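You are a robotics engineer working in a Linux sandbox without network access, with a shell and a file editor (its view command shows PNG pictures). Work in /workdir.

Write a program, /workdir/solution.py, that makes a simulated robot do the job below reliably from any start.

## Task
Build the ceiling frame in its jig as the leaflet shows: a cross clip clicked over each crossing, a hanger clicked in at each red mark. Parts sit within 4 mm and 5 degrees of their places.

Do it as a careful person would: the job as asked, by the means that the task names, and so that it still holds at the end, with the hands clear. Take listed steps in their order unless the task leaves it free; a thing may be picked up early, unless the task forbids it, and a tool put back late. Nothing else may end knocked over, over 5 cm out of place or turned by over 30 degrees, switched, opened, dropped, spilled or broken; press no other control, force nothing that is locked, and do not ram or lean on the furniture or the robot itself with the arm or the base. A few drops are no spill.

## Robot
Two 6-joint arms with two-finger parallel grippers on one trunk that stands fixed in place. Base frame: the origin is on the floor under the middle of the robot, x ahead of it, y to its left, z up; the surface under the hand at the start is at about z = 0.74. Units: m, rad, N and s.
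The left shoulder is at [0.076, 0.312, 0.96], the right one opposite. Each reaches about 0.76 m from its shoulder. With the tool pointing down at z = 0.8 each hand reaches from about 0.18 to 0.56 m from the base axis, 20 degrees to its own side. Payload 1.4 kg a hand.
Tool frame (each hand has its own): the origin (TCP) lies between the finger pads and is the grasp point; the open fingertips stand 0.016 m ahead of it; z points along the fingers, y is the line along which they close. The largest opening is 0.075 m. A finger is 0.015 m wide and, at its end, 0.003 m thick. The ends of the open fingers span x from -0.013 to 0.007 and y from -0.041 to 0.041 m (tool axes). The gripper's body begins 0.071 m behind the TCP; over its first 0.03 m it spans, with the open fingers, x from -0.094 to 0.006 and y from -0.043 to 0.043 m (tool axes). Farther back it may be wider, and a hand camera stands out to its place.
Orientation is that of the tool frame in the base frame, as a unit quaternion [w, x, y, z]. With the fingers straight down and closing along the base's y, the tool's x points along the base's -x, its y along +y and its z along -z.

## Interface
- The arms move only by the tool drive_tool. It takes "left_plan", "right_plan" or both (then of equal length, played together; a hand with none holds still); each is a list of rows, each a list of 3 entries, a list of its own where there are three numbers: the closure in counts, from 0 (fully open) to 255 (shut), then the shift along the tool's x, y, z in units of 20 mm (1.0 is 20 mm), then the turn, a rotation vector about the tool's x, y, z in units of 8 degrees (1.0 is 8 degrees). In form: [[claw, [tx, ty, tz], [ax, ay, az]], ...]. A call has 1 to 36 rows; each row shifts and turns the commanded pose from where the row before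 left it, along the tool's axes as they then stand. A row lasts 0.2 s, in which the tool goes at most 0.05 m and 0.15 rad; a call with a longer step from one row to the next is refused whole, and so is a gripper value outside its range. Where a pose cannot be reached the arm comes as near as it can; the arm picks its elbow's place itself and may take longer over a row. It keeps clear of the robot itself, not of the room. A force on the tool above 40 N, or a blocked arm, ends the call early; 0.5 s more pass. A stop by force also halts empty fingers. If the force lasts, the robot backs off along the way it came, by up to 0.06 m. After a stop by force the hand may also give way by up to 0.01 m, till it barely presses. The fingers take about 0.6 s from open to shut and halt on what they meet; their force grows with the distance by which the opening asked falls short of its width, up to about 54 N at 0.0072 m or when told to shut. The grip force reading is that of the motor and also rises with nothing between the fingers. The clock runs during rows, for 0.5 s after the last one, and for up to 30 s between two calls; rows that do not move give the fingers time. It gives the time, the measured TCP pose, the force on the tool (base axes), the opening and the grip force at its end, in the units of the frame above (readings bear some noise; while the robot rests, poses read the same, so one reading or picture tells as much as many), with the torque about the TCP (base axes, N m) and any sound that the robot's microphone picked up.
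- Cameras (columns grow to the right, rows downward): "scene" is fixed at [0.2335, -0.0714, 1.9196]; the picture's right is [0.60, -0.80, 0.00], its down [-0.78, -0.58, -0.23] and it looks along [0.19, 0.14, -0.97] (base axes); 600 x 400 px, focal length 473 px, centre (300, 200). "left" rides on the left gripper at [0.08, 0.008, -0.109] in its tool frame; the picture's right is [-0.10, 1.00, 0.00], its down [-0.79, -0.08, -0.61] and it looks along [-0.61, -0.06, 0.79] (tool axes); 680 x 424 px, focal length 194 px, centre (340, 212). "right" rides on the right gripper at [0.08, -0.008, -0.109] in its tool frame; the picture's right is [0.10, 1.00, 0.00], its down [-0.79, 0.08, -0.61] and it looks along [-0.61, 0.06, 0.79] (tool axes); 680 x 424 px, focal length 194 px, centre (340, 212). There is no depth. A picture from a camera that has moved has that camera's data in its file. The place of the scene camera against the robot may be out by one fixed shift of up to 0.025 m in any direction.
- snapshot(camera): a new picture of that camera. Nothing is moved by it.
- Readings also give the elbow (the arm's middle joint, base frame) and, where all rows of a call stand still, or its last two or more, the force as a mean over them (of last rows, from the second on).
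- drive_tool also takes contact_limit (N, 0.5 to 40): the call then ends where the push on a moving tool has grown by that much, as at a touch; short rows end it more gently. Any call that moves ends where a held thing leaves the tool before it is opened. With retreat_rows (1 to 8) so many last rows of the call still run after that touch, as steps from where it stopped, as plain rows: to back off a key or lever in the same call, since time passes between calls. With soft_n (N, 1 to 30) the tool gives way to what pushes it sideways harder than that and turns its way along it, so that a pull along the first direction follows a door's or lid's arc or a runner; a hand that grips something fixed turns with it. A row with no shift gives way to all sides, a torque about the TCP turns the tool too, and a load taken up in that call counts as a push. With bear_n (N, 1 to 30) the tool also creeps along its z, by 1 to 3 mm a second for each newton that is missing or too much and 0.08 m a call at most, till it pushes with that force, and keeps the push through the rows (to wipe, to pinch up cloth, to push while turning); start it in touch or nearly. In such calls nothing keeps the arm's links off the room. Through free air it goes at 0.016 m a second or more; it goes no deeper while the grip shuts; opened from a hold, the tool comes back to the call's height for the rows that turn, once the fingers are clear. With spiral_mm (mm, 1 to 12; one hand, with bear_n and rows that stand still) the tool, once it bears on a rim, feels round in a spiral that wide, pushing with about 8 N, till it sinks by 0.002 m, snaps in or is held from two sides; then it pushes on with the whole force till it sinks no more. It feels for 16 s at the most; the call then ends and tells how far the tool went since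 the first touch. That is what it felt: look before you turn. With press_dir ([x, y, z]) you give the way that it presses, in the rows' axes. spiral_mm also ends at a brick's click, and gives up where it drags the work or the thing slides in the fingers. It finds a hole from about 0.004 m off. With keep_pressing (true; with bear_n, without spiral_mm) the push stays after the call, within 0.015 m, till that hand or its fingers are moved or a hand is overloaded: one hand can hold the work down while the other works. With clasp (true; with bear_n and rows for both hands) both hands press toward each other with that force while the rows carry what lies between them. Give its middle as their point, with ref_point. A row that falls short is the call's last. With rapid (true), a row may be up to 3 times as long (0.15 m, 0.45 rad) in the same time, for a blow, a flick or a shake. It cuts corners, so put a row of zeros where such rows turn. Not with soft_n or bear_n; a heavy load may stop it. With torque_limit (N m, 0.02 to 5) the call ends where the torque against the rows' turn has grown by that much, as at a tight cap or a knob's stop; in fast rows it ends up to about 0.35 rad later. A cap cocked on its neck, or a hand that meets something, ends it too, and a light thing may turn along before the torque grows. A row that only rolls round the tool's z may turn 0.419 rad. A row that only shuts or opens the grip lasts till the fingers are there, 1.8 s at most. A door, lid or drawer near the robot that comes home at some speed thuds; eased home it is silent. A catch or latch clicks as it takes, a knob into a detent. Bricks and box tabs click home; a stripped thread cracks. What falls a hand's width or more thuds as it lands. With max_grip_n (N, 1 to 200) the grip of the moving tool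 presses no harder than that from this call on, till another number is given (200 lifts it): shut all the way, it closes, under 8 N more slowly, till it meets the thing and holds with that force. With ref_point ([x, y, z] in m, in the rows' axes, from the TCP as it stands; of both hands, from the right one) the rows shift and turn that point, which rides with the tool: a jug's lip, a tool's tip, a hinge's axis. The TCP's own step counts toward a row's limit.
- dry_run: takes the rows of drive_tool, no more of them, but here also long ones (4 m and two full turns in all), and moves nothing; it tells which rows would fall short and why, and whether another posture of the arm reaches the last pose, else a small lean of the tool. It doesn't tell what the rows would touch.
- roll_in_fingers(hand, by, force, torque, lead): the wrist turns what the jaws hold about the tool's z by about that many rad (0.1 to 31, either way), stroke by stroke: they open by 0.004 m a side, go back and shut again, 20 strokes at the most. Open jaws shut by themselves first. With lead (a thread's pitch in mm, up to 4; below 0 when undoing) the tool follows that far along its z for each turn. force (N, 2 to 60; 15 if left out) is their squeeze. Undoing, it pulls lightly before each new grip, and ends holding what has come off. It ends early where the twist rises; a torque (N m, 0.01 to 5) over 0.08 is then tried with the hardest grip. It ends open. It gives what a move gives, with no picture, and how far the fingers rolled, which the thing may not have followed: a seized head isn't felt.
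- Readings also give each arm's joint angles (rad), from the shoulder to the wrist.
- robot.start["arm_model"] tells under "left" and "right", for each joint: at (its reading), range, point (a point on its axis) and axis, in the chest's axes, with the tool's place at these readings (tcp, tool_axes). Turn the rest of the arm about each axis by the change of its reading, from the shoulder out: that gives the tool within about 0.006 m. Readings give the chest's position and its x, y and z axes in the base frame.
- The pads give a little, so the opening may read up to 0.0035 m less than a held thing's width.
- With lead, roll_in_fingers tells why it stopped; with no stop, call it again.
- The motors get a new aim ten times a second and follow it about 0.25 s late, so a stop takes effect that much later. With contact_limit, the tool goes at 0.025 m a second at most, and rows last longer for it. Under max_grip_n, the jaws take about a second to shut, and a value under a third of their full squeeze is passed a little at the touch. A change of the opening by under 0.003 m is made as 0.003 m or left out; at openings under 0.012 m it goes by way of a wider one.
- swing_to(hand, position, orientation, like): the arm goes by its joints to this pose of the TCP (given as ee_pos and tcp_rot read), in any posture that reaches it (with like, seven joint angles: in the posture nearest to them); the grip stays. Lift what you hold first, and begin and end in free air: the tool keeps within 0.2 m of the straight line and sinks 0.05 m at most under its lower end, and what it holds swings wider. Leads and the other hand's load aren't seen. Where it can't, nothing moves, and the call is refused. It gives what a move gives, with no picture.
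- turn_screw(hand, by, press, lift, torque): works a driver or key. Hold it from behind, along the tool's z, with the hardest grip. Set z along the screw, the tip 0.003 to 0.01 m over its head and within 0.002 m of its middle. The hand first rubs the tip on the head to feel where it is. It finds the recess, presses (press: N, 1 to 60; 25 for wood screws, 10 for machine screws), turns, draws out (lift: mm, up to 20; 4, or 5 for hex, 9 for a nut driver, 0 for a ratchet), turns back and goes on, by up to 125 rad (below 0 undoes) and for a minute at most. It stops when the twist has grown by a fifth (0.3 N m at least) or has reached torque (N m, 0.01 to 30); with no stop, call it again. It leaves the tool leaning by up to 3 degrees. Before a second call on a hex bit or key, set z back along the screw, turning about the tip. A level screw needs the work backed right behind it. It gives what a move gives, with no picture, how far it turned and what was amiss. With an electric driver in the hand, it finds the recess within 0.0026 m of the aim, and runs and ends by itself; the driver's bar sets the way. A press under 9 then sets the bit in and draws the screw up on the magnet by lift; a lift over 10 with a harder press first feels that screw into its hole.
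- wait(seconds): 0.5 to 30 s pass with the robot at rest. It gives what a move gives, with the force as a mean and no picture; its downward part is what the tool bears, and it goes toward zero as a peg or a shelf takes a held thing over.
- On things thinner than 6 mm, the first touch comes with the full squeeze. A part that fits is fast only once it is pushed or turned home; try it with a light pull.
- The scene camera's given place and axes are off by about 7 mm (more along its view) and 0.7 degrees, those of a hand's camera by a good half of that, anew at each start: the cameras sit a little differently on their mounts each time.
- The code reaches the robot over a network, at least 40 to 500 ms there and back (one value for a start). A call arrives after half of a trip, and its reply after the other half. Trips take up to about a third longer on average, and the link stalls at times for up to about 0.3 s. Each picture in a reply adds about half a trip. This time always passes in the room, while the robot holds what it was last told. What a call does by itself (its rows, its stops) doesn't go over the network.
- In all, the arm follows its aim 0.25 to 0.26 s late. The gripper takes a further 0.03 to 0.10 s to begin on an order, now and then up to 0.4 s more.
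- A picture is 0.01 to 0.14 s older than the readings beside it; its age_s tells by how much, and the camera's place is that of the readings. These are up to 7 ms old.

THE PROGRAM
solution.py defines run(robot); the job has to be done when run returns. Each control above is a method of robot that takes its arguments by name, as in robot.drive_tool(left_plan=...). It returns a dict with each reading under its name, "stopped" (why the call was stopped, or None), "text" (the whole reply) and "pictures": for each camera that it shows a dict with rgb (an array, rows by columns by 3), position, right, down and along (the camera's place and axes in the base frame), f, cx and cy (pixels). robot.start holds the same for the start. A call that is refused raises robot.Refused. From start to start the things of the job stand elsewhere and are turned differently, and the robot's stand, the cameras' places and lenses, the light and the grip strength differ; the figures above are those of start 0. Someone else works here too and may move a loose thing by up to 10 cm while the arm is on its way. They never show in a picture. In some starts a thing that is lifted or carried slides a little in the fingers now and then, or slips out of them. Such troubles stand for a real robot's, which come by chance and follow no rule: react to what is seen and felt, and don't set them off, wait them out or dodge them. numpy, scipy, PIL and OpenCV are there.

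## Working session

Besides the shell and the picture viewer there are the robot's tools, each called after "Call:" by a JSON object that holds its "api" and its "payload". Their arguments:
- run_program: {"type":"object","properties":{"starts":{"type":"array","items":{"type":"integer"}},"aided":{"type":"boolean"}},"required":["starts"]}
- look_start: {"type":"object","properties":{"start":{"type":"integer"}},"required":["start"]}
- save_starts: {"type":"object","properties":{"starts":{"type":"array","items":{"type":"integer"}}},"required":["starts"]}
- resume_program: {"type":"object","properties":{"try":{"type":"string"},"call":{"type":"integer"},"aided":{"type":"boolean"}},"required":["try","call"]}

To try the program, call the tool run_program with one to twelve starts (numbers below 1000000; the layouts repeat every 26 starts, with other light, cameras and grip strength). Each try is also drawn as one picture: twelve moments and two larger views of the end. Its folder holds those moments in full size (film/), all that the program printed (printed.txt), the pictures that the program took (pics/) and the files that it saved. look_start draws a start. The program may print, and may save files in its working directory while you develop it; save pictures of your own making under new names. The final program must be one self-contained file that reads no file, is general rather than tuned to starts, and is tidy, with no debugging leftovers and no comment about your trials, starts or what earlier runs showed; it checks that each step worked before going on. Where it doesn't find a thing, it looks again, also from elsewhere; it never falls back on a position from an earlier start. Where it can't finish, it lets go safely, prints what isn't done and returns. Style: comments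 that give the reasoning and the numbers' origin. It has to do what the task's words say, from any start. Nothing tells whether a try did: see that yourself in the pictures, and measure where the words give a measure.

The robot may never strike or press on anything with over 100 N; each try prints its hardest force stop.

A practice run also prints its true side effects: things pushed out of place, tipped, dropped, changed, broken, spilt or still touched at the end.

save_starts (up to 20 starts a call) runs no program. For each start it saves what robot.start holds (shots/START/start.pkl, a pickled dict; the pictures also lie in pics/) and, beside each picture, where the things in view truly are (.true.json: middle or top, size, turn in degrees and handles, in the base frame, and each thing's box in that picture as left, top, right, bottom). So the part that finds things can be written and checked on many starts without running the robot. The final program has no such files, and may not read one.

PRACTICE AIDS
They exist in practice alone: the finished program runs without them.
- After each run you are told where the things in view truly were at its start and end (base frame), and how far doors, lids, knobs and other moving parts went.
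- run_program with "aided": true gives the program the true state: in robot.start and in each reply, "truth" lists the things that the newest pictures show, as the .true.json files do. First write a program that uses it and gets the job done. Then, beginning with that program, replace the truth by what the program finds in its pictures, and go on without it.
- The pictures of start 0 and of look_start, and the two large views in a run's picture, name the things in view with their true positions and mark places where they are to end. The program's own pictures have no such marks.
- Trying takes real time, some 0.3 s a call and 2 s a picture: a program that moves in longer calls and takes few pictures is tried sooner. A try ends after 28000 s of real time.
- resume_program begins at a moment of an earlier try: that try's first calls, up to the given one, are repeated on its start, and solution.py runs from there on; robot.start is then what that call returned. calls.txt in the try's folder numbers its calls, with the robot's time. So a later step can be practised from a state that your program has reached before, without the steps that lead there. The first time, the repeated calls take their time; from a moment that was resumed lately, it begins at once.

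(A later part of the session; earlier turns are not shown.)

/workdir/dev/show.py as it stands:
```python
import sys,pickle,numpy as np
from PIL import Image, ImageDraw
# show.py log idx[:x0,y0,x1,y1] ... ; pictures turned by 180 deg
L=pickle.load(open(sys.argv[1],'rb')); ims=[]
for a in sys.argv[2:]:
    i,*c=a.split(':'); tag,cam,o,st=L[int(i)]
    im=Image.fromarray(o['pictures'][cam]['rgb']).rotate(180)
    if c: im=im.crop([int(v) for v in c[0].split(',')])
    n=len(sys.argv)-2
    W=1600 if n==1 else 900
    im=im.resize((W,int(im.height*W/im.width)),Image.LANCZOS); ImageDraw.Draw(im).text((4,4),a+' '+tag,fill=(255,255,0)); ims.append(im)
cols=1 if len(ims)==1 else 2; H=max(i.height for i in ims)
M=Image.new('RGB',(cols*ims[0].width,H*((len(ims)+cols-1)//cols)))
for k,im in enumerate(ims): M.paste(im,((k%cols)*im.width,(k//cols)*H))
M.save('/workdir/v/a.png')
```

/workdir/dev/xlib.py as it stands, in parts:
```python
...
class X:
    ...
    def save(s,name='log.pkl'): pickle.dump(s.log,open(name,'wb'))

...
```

```bash
cd /workdir; cat dev/partba.py dev/ba2.py dev/ba3.py; cat shots/3/pics/000_scene.true.json | head -c 2500; ls start0 start0/pics; ls runs/005_start22 runs/006_start7
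```

```text
import sys,pickle,json; sys.path.insert(0,'/workdir/dev')
from jigba import *
import jigfit
JP={'px': 139.83, 'py': 189.21, 't0': 11.59, 'ri': 121.12, 'ro': 136.74, 'rl': 164.48, 'rz': 21.29, 'pitch': 125.0, 'sw': 25.18, 'bw': 12.41, 'bi': 100.38, 'bz': 21.37, 'ei': 170.89, 'eo': 186.42, 'ec': 60.06, 'ew': 24.49, 'ez': 39.92, 'ki': 155.9, 'kz': 39.48}
def chan(p,keep=None):
    g=type('o',(),p);B=[box(-g.L,g.L,-g.w,g.w,0,g.t)]
    for s in(-1,1):
        B+= [box(-g.L,g.L,s*(g.w-g.t),s*g.w,g.t,g.h-g.t),box(-g.L,g.L,s*g.li,s*g.w,g.h-g.t,g.h),box(-g.L,g.L,s*g.r0,s*g.r1,g.t,g.t+g.rh)]
        if g.L>150:
            for t in(-1,1):
                B.append(box(s*g.hc+t*g.t0,s*g.hc+t*g.t1,-g.tw,g.tw,g.t,g.th))
                B.append(box(s*g.hc-g.rl,s*g.hc+g.rl,t*g.li,t*g.w,g.h,g.h+0.3))
    return Shape(B,4*MM,keep)
CP=dict(L=170,w=23.5,h=18,t=1,li=19.5,r0=6.5,r1=8.5,rh=.6,hc=62.5,t0=17,t1=23,tw=5,th=7,rl=15)
def clip(p,keep=None):
    g=type('o',(),p);B=[box(-g.a,g.a,-g.b,g.b,g.h-g.t,g.h),box(-g.ra,g.ra,-g.rb,g.rb,g.h,g.h+.6)]
    for s in(-1,1): B.append(box(s*(g.a-g.t),s*g.a,-g.b,g.b,0,g.h-g.t))
    return Shape(B,3*MM,keep)
KP=dict(a=26,b=18,h=30,t=1.2,ra=15,rb=3)
def hanger(p,keep=None):
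    g=type('o',(),p);B=[box(-g.a,g.a,-g.b,g.b,0,g.f),box(-g.sa,g.sa,-g.sb,g.sb,g.f,g.h)]
    return Shape(B,3*MM,keep)
HP=dict(a=16,b=18,f=22,sa=6,sb=6,h=105)
def truthpose(t):
    c=np.array(t['centre']);R=rot((0,0,math.radians(t['yaw'])))
    if t['tilt']>45: R=R@rot((0,math.radians(t['tilt']),0))
    return pose(c-R[:,2]*t['size'][2]/2,R)
if __name__=='__main__':
    L=pickle.load(open('runs/006_start7/log.pkl','rb')); Ts=pickle.load(open('dev/jig7.pkl','rb'))
    th=json.load(open('shots/7/pics/000_scene.true.json'))['things']
    Tj=flat(0.376,0.179,0.74,0.022); rng=np.random.default_rng(0); tiles=[]
    for nm,mk,P,fixed in[('long',chan,CP,['L','t','rh']),('gold',clip,KP,['a','t'])]:
        views=[];sh=mk(P)
        for k,T in Ts.items():
            im=Img(L[k][2]['pictures'][L[k][1]]); C=Tj@inv(T)
            for t in th:
                if not t['name'].startswith(nm): continue
                T0=inv(C)@truthpose(t)
                if np.linalg.norm(T0[:3,3])>0.33 or len(visible(im,sh,T0))<len(sh.P)*0.3: continue
                best=(None,-1)
                for tr in range(10):
                    d=rng.normal(size=6)*np.r_[.004,.004,.001,0,0,.02]*(tr>0)
                    T1,sc=fit(im,sh,inv(C)@nudge(truthpose(t),d),[2.5,1.5,1])
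                    if sc>best[1]: best=(T1,sc)
                e=diff(C@best[0],truthpose(t)); print(k,t['centre'],'%.2f'%best[1],e[:3]*1000,np.degrees(e[3:]))
                if np.abs(e[3:]).max()<0.06: views.append([im,best[0]])
        P=ba(mk,P,views,fixed,[1.5]*3+[1]*4+[.7]*5); sh=mk(P)
        for im,T in sorted(views,key=lambda v:np.linalg.norm(v[1][:3,3]))[:2]:
            uv=im.px(ap(T,sh.P[visible(im,sh,T)])); c=np.clip(np.median(uv,0)*4,[400,300],[2720-400,1696-300]).astype(int)
            tiles.append(draw(im,[(uv,(0,255,0))],4)[c[1]-300:c[1]+300,c[0]-400:c[0]+400][::-1,::-1])
    Image.fromarray(np.vstack([np.hstack(tiles[:2]),np.hstack(tiles[2:4])])).save('v/a.png')
import sys,pickle,json; sys.path.insert(0,'/workdir/dev')
from partba import *
from finger import mount
import xlib
class Seg(Shape):
    def __init__(s,boxes,segs,step,keep=None):
        s.boxes=np.array(boxes); P=[];D=[];s.n=[]
        for k,(a,b) in enumerate(segs):
            a=np.array(a,float)*MM;b=np.array(b,float)*MM;L=np.linalg.norm(b-a)
            n=keep.n[k] if keep else max(1,int(round(L/step))); s.n.append(n)
            P.append(a+(b-a)*((np.arange(n)+.5)/n)[:,None]);D.append(np.tile((b-a)/L,(n,1)))
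        s.P=np.concatenate(P);s.D=np.concatenate(D);s.I=np.repeat(np.arange(len(segs)),s.n)
def sym(segs):
    out={}
    for a,b in segs:
        for sx in(1,-1):
            for sy in(1,-1):
                m=np.array([sx,sy,1]);p,q=tuple(m*a),tuple(m*b)
                out.setdefault(tuple(sorted([p,q])),(p,q))
    return list(out.values())
def chan2(p,keep=None):
    g=type('o',(),p);L,w,h,li=g.L,g.w,g.h,g.li
    B=[box(-L,L,-w,w,0,g.t)]+[b for s in(-1,1) for b in(box(-L,L,s*(w-1),s*w,0,h),box(-L,L,s*li,s*w,h-1,h))]
    S=[((-L,w,h),(L,w,h)),((-L,li,h),(L,li,h)),((-L,w,0),(L,w,0)),((-L,g.r,g.t+.3),(L,g.r,g.t+.3)),((L,-w,g.t),(L,w,g.t)),((L,w,0),(L,w,h)),((L,li,h),(L,w,h))]
    if L>150:
        for t in(-1,1):
            S+=[((g.hc+t*g.rl,li,h),(g.hc+t*g.rl,w,h)),((g.hc+t*g.t1,-g.tw,g.th),(g.hc+t*g.t1,g.tw,g.th)),((g.hc+t*g.t0,-g.tw,g.t),(g.hc+t*g.t0,g.tw,g.t))]
    return Seg(B,sym(S),3*MM,keep)
def hanger2(p,keep=None):
    g=type('o',(),p);a,b,f,sa,sb,h=g.a,g.b,g.f,g.sa,g.sb,g.h
    B=[box(-a,a,-b,b,0,f),box(-sa,sa,-sb,sb,f,h)];S=[]
    for x,y,z0,z1 in[(a,b,0,f),(sa,sb,f,h)]:
        S+=[((x,y,z0),(x,y,z1))]+[e for z in(z0,z1) for e in(((-x,y,z),(x,y,z)),((x,-y,z),(x,y,z)))]
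    return Seg(B,sym(S),2.5*MM,keep)
def collect(nm,sh,maxd):
    views=[];rng=np.random.default_rng(0)
    for run,st in(('005_start22',22),('006_start7',7)):
        L=pickle.load(open(f'runs/{run}/log.pkl','rb')); th=json.load(open(f'shots/{st}/pics/000_scene.true.json'))['things']
        for k,(tag,cam,o,_) in enumerate(L):
            if tag in('leaf','low','closed','half'):continue
            im=Img(o['pictures'][cam]); C=campose(im.p)
            im.mask=np.zeros((424,680),np.uint8); cv2.fillPoly(im.mask,[np.array(q) for q in([(275,185),(298,185),(300,285),(380,285),(380,185),(400,185),(500,290),(500,424),(180,424),(180,290)],)],1)
            for t in th:
                if not t['name'].startswith(nm): continue
                T0=inv(C)@truthpose(t)
                if np.linalg.norm(ap(T0,sh.P.mean(0)))>maxd or len(visible(im,sh,T0))<len(sh.P)*0.35: continue
                best=(None,-1)
                for tr in range(50):
                    d=rng.normal(size=6)*np.r_[.007,.007,.003,0.02,0.02,.03]
                    T1,sc=fit(im,sh,inv(C)@nudge(truthpose(t),d),[4,2.5,1.5,1])
                    if sc>best[1] and np.abs(diff(C@T1,truthpose(t))[3:]).max()<0.12 and len(visible(im,sh,T1))>len(sh.P)*0.33: best=(T1,sc)
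                if best[1]>0.6: views.append([im,best[0]]); print(st,k,'%.2f'%best[1],end='; ')
    return views
if __name__=='__main__':
  tiles=[]
  for nm,mk,P,fixed,md in[('long',chan2,dict(L=170,w=23.5,h=18,t=1,li=18.5,r=7.5,hc=62.5,rl=15,t0=17,t1=22,tw=5,th=7),['w','t'],.25),('ceiling',hanger2,HP,['h'],.22)]:
    views=collect(nm,mk(P),md); P=ba(mk,P,views,fixed,[1.5]*3+[1]*5+[.7]*6); sh=mk(P)
    for im,T in sorted(views,key=lambda v:np.linalg.norm(v[1][:3,3]))[:2]:
        uv=im.px(ap(T,sh.P[visible(im,sh,T)])); c=np.clip(np.median(uv,0)*4,[400,300],[2720-400,1696-300]).astype(int)
        tiles.append(draw(im,[(uv,(0,255,0))],4)[c[1]-300:c[1]+300,c[0]-400:c[0]+400][::-1,::-1])
  Image.fromarray(np.vstack([np.hstack(tiles[:2]),np.hstack(tiles[2:4])])).save('v/a.png')
from ba2 import *
import jigfit,jigba
ZO=[15,6,-4,-16,-34,-50];ZB=[15,6,-10,-30]
def fing(p,keep=None):
    S=[]
    for s in(-1,1):
        o=[(p['xf'],s*(37.45+p['o%d'%i]),z) for i,z in enumerate(ZO)];b=[(p['b%d'%i],s*(37.45+p['yi']),z) for i,z in enumerate(ZB)]
        S+=list(zip(o,o[1:]))+list(zip(b,b[1:]))+[((p['xf'],s*37.95,p['zt']),(p['xf'],s*39.45,p['zt']))]*3
    sh=Seg([box(500,501,0,1,0,1)],S,2*MM,keep); return sh
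P=dict(xf=6.5,o0=2,o1=2.5,o2=3.5,o3=5.3,o4=12,o5=19,b0=-5,b1=-12,b2=-28,b3=-46,yi=0,zt=15)
views=[];sh=fing(P);rng=np.random.default_rng(0)
for i in range(26):
    s=pickle.load(open(f'shots/{i}/start.pkl','rb'))
    for h in('left','right'):
        im=Img(s['pictures'][h]); im.mask=np.zeros((424,680),np.uint8); views.append([im,np.zeros(6),mount(h)])
names=[k for k in P if k not in('xf','yi')]
sg=np.r_[[.002]*3,[.0035]*3]
def Tof(v,d): return pose(d[:3],rot(d[3:]))@inv(v[2])
def step(v,d,sh,sig):
    i,Q,g,r,wt,uv,sc=meas(v[0],sh,Tof(v,d),sig,np.arange(len(sh.P)));A=np.c_[g,np.cross(Q,g)]
    return A,r,wt,g,sc.mean()
def run(v,d,sh,sigs):
    for sig in sigs:
        A,r,wt,g,sc=step(v,d,sh,sig); d=d+np.linalg.solve(A.T@(A*wt[:,None])+np.diag(sg**-2),A.T@(wt*r)-d/sg**2)
    return d,sc
for v in views:
    v[1]=max((run(v,rng.normal(size=6)*sg*1.3,sh,[4,4,3,2,2,1.5,1]) for t in range(20)),key=lambda a:a[1])[0]
for sig in[2]*4+[1.2]*8+[.8]*8:
    sh=fing(P);dP=np.array([(fing(dict(P,**{n:P[n]+.01}),sh).P-sh.P)/.01 for n in names]);H=np.eye(len(names))*.3;b=np.zeros(len(names));scs=[]
    for v in views:
        v[1],sc=run(v,v[1],sh,[sig]*3);scs.append(sc);A,r,wt,g,_=step(v,v[1],sh,sig)
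        B=np.einsum('nk,pnk->np',g@Tof(v,v[1])[:3,:3],dP);AA=np.linalg.inv(A.T@(A*wt[:,None])+np.diag(sg**-2));AB=A.T@(B*wt[:,None])
        H+=B.T@(B*wt[:,None])-AB.T@AA@AB;b+=B.T@(wt*r)-AB.T@AA@(A.T@(wt*r)-v[1]/sg**2)
    for n,x in zip(names,np.linalg.solve(H,b)):P[n]+=x
print({k:round(float(v),2) for k,v in P.items()},np.round(np.sort(scs)[[0,1,2,10,25]],2))
D=np.array([v[1] for v in views]);print(D.mean(0)*1000,D.std(0)*1000,np.abs(D).max(0)*1000)
{"time_s": 0.0, "things": [{"name": "short ceiling channel", "centre": [0.384, 0.348, 0.749], "size": [0.24, 0.047, 0.018], "yaw": 3.0, "tilt": 0, "foot_top_z": [0.74, 0.758], "box": [193, 145, 250, 186]}, {"name": "short ceiling channel", "centre": [0.329, 0.44, 0.749], "size": [0.24, 0.047, 0.018], "yaw": 178.0, "tilt": 0, "foot_top_z": [0.74, 0.758], "box": [170, 142, 225, 177]}, {"name": "short ceiling channel", "centre": [0.316, 0.593, 0.749], "size": [0.24, 0.047, 0.018], "yaw": 165.0, "tilt": 0, "foot_top_z": [0.74, 0.758], "box": [164, 130, 200, 151]}, {"name": "long ceiling channel", "centre": [0.365, -0.175, 0.749], "size": [0.34, 0.047, 0.018], "yaw": -1.0, "tilt": 0, "foot_top_z": [0.74, 0.758], "box": [302, 210, 363, 267]}, {"name": "long ceiling channel", "centre": [0.441, -0.252, 0.749], "size": [0.34, 0.047, 0.018], "yaw": 176.0, "tilt": 0, "foot_top_z": [0.74, 0.758], "box": [312, 211, 386, 276]}, {"name": "gold cross clip", "centre": [0.6, 0.407, 0.755], "size": [0.052, 0.036, 0.03], "yaw": 171.0, "tilt": 0, "foot_top_z": [0.74, 0.77], "box": [247, 124, 263, 138]}, {"name": "gold cross clip", "centre": [0.543, 0.233, 0.755], "size": [0.052, 0.036, 0.03], "yaw": 2.0, "tilt": 0, "foot_top_z": [0.74, 0.77], "box": [267, 150, 283, 165]}, {"name": "gold cross clip", "centre": [0.515, 0.173, 0.755], "size": [0.052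, 0.036, 0.03], "yaw": -18.0, "tilt": 0, "foot_top_z": [0.74, 0.77], "box": [272, 161, 289, 176]}, {"name": "gold cross clip", "centre": [0.519, 0.027, 0.755], "size": [0.052, 0.036, 0.03], "yaw": -93.0, "tilt": 0, "foot_top_z": [0.74, 0.77]}, {"name": "gold cross clip", "centre": [0.53, -0.061, 0.755], "size": [0.052, 0.036, 0.03], "yaw": 0.0, "tilt": 0, "foot_top_z": [0.74, 0.77], "box": [322, 197, 340, 206]}, {"name": "gold cross clip", "centre": [0.535, -0.125, 0.755], "size": [0.052, 0.036, 0.03], "yaw": 5.0, "tilt": 0, "foot_top_z": [0.74, 0.77], "box": [337, 197, 354, 215]}, {"name": "ceiling hanger", "centre": [0.286, -0.35, 0.753], "size": [0.032, 0.036, 0.105], "yaw": -138.0, "tilt": 96, "foot_top_z": [0.732, 0.774], "box": [341, 268, 354, 303]}, {"name": "ceiling hanger", "centre": [0.272, -0.458, 0.753], "size": [0.032, 0.036, 0.105], "yaw": -52.0, "tilt": 96, "foot_top_z": [0.732, 0.774], "box": [353, 299, 391, 317]}, {"name": "ceiling hanger", "centre": [0.369, -0.436, 0.753], "size": [0.032, 0.036, 0.105], "yaw": 97.0, "tilt": 96, "foot_top_z": [0.732, 0.774], "box": [371, 276, 406, 301]}, {"name": "ceiling hanger", "censtart0:
pics

start0/pics:
000_left.json
000_left.png
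000_right.json
000_right.png
000_scene.json
000_scene.png
runs/005_start22:
calls.txt
film
film.png
log.pkl
pics
printed.txt
solution.py

runs/006_start7:
calls.txt
film
film.png
log.pkl
pics
printed.txt
solution.py
```

View /workdir/start0/pics/000_scene.png

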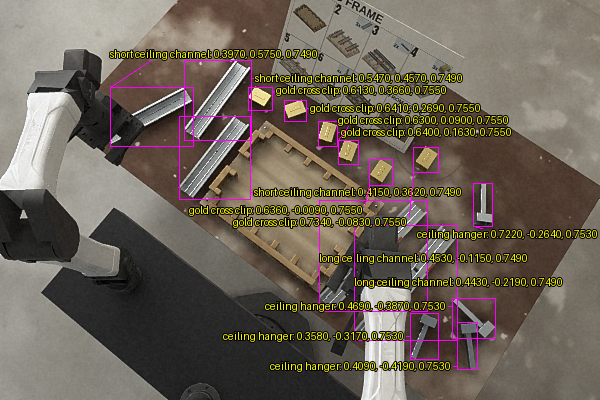

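```bash
cd /workdir; python -c "
import pickle
for r in ('005_start22','006_start7'):
    L=pickle.load(open(f'runs/{r}/log.pkl','rb'))
    print(r,[(i,t,c) for i,(t,c,o,s) in enumerate(L)])
"; python dev/show.py runs/006_start7/log.pkl 0 2 5 19
```

```text
005_start22 [(0, 'leaf', 'right'), (1, 'leaf', 'right'), (2, 'leaf', 'right'), (3, 'leaf', 'right'), (4, 'jig', 'right'), (5, 'jig', 'right'), (6, 'jig', 'right'), (7, 'long', 'right'), (8, 'long', 'right'), (9, 'long', 'right'), (10, 'hang', 'right'), (11, 'hang', 'right'), (12, 'hang', 'right'), (13, 'leaf', 'left'), (14, 'leaf', 'left'), (15, 'leaf', 'left'), (16, 'clip', 'left'), (17, 'clip', 'left'), (18, 'short', 'left'), (19, 'short', 'left'), (20, 'jig', 'left'), (21, 'jig', 'left')]
006_start7 [(0, 'jig', 'left'), (1, 'jig', 'left'), (2, 'jig', 'left'), (3, 'jig', 'left'), (4, 'jig', 'left'), (5, 'jig', 'left'), (6, 'jig', 'left'), (7, 'jig', 'left'), (8, 'jig', 'left'), (9, 'jig', 'left'), (10, 'jig', 'left'), (11, 'other', 'right'), (12, 'other', 'left'), (13, 'other', 'right'), (14, 'closed', 'left'), (15, 'other', 'right'), (16, 'half', 'left'), (17, 'jig', 'right'), (18, 'jig', 'right'), (19, 'jig', 'right'), (20, 'jig', 'right'), (21, 'jig', 'right'), (22, 'jig', 'right'), (23, 'closed', 'right'), (24, 'low', 'right'), (25, 'low', 'scene')]
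```

View /workdir/v/a.png

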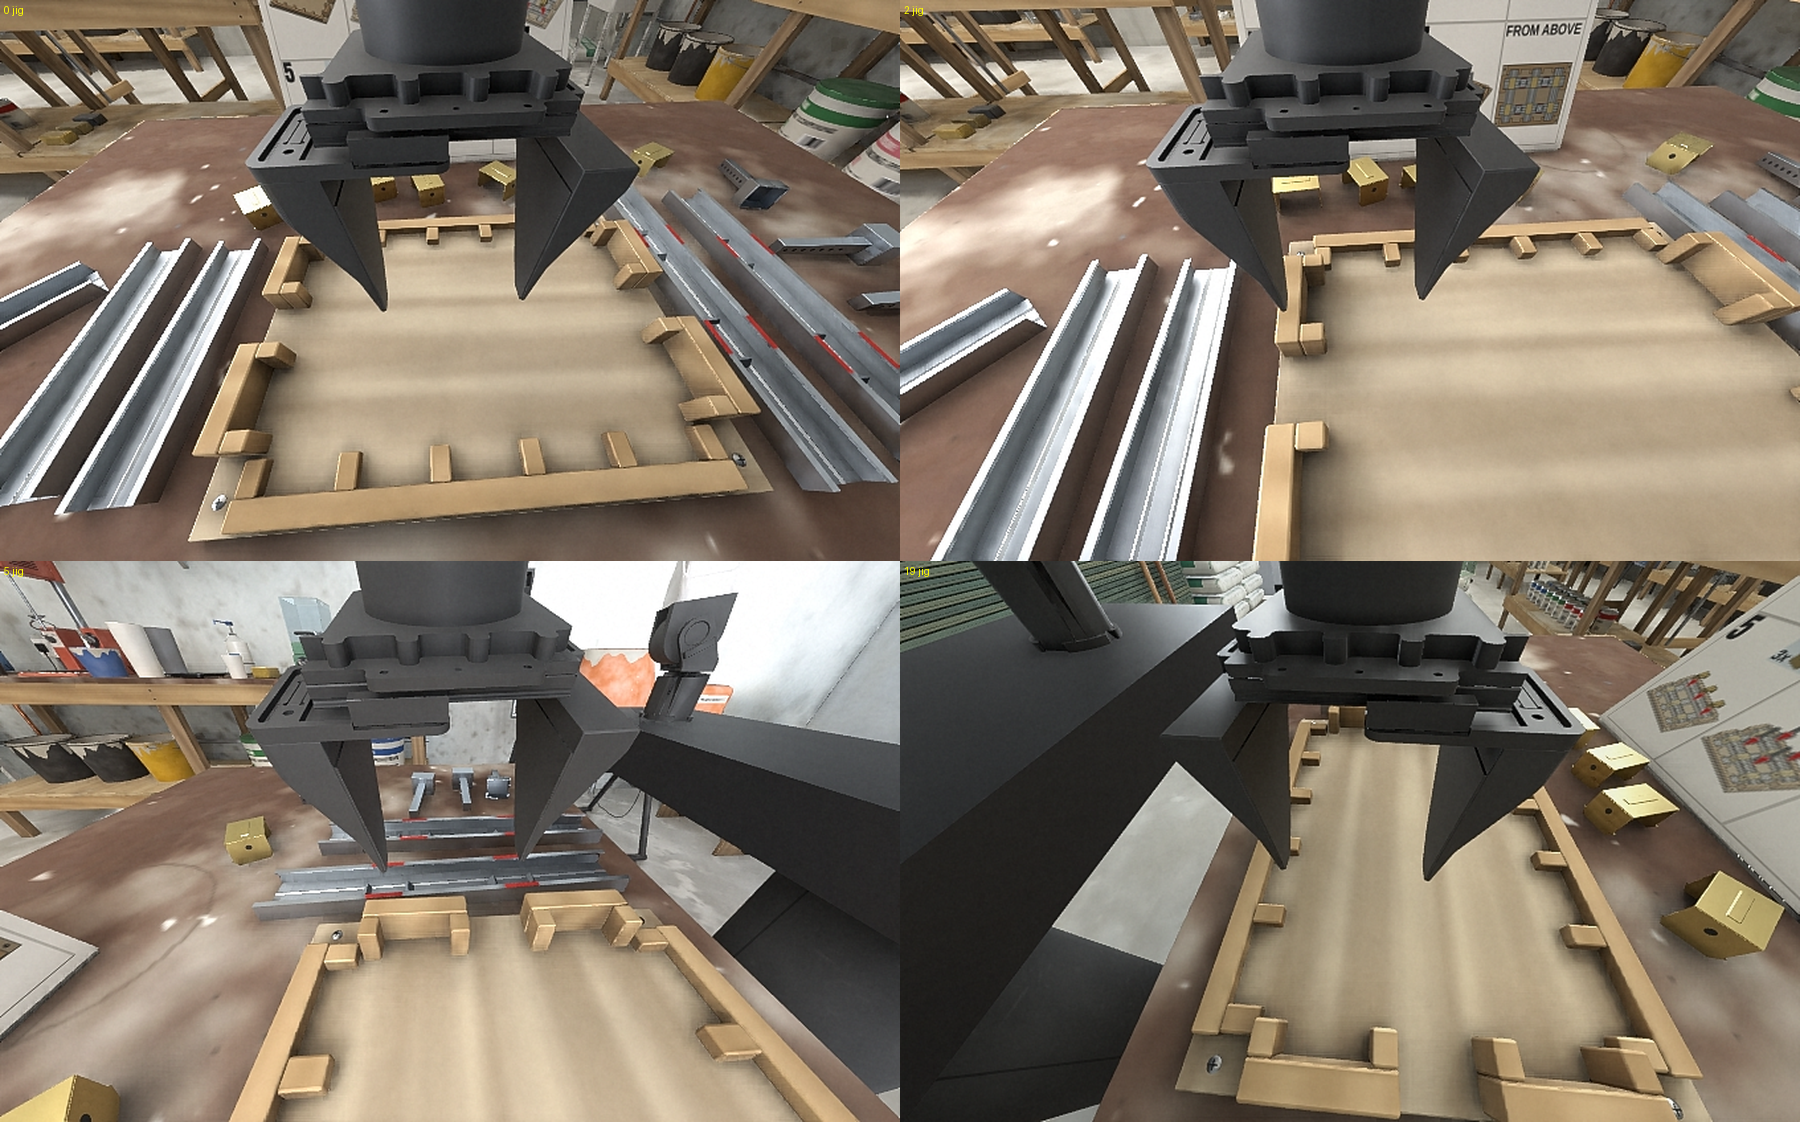

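```bash
cd /workdir; python dev/show.py runs/005_start22/log.pkl 0 2 13 14
```

```text
(no output)
```

View /workdir/v/a.png

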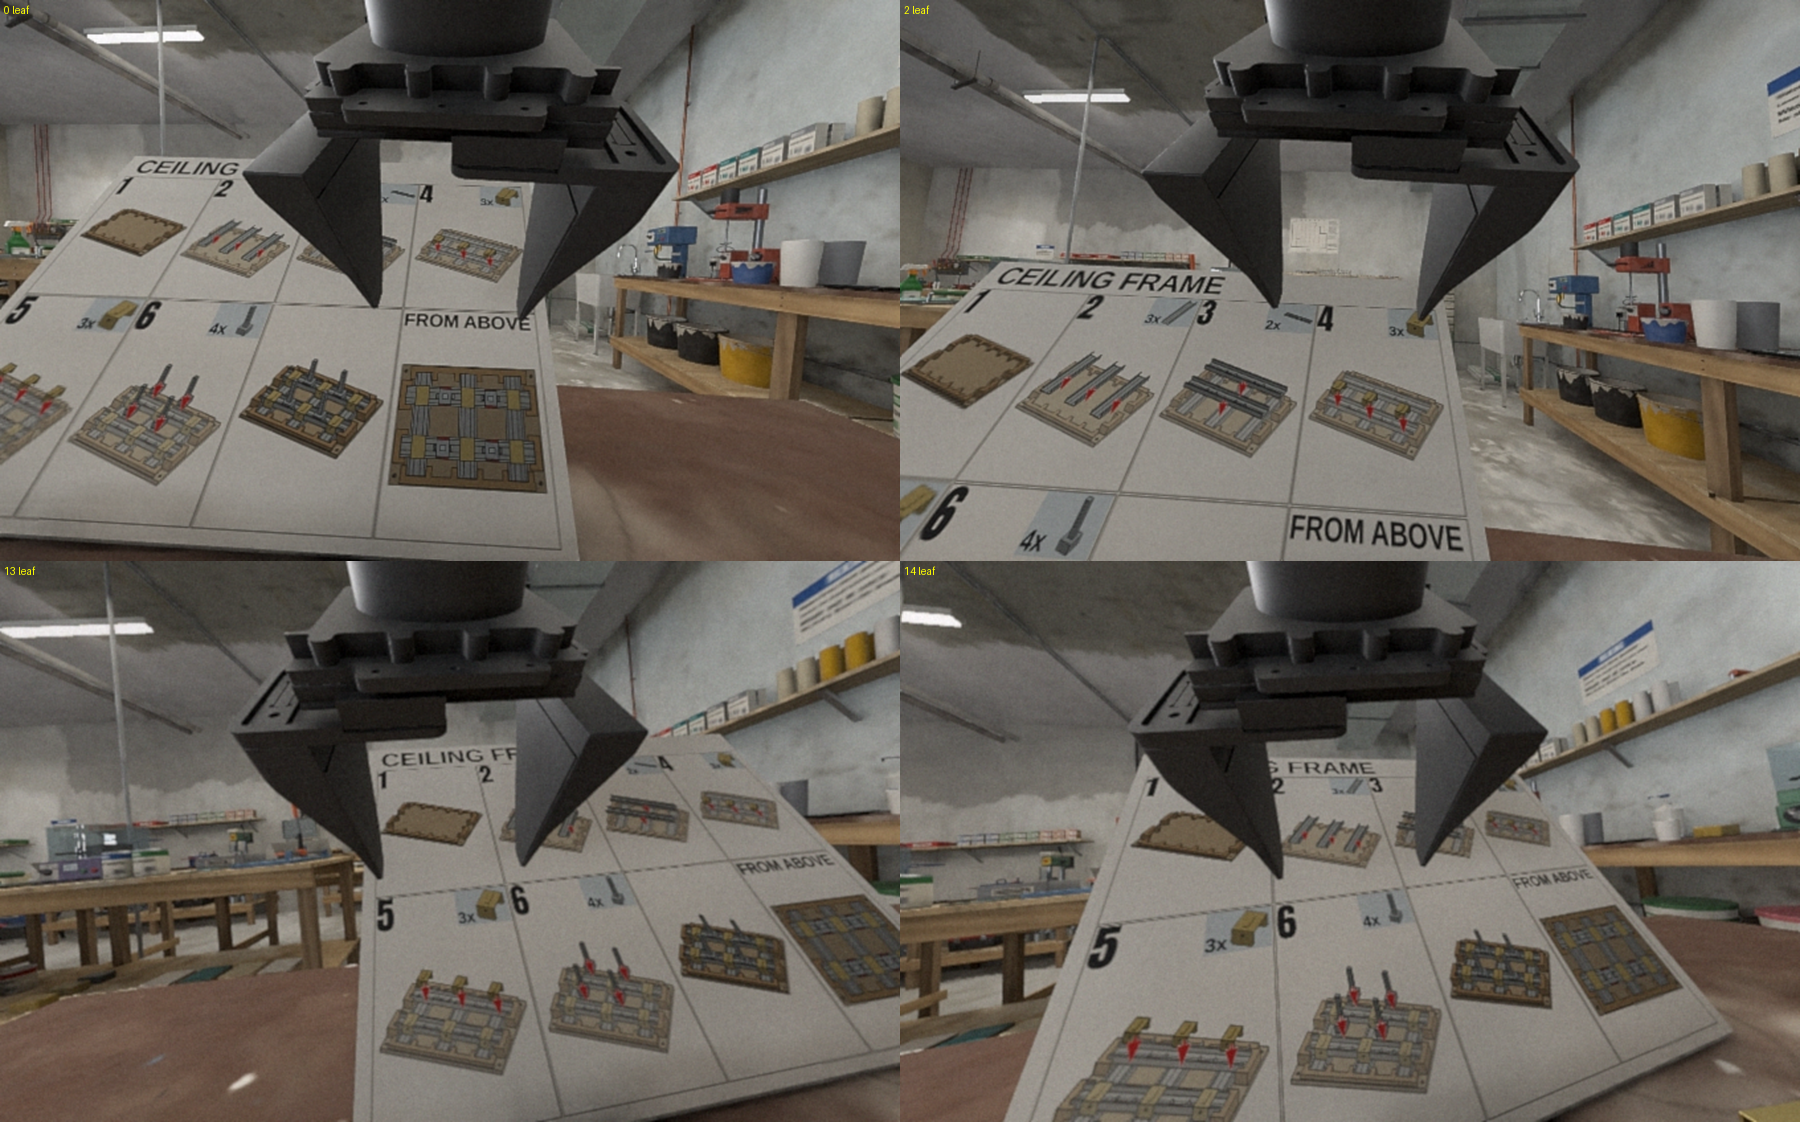

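```bash
cd /workdir; cat > dev/layouts.py <<'E'
import json,numpy as np,cv2
from PIL import Image
tiles=[]
for i in range(26):
    th={}
    for c in('scene','left','right'):
        for t in json.load(open(f'shots/{i}/pics/000_{c}.true.json'))['things']: th[(t['name'],tuple(t['centre']))]=t
    im=np.full((225,375,3),255,np.uint8)
    def P(x,y): return (int((0.8-y)*250),int((0.98-x)*250))
    for r in(0.49,0.57,0.65):
        for s,col in((1,(255,200,200)),(-1,(200,200,255))): cv2.circle(im,P(0.06,0.3*s),int(r*250),col,1)
    for t in th.values():
        a,b=t['size'][:2]
        if t['tilt']>45: a=t['size'][2]
        y=np.radians(t['yaw']);R=np.array([[np.cos(y),-np.sin(y)],[np.sin(y),np.cos(y)]])
        pts=np.array([P(*(np.array(t['centre'][:2])+R@[sa*a/2,sb*b/2])) for sa,sb in((1,1),(1,-1),(-1,-1),(-1,1))])
        col={'s':(0,120,0),'l':(200,0,0),'g':(200,150,0),'c':(0,0,200)}.get(t['name'][0],(0,0,0))
        cv2.polylines(im,[pts],True,col,1)
    cv2.putText(im,str(i),(3,15),0,.5,(0,0,0)); im[0]=0;im[:,0]=0
    tiles.append(im)
while len(tiles)%5: tiles.append(tiles[0]*0)
Image.fromarray(np.vstack([np.hstack(tiles[k:k+5]) for k in range(0,len(tiles),5)])).save('v/b.png')
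E
python dev/layouts.py
```

```text
(no output)
```

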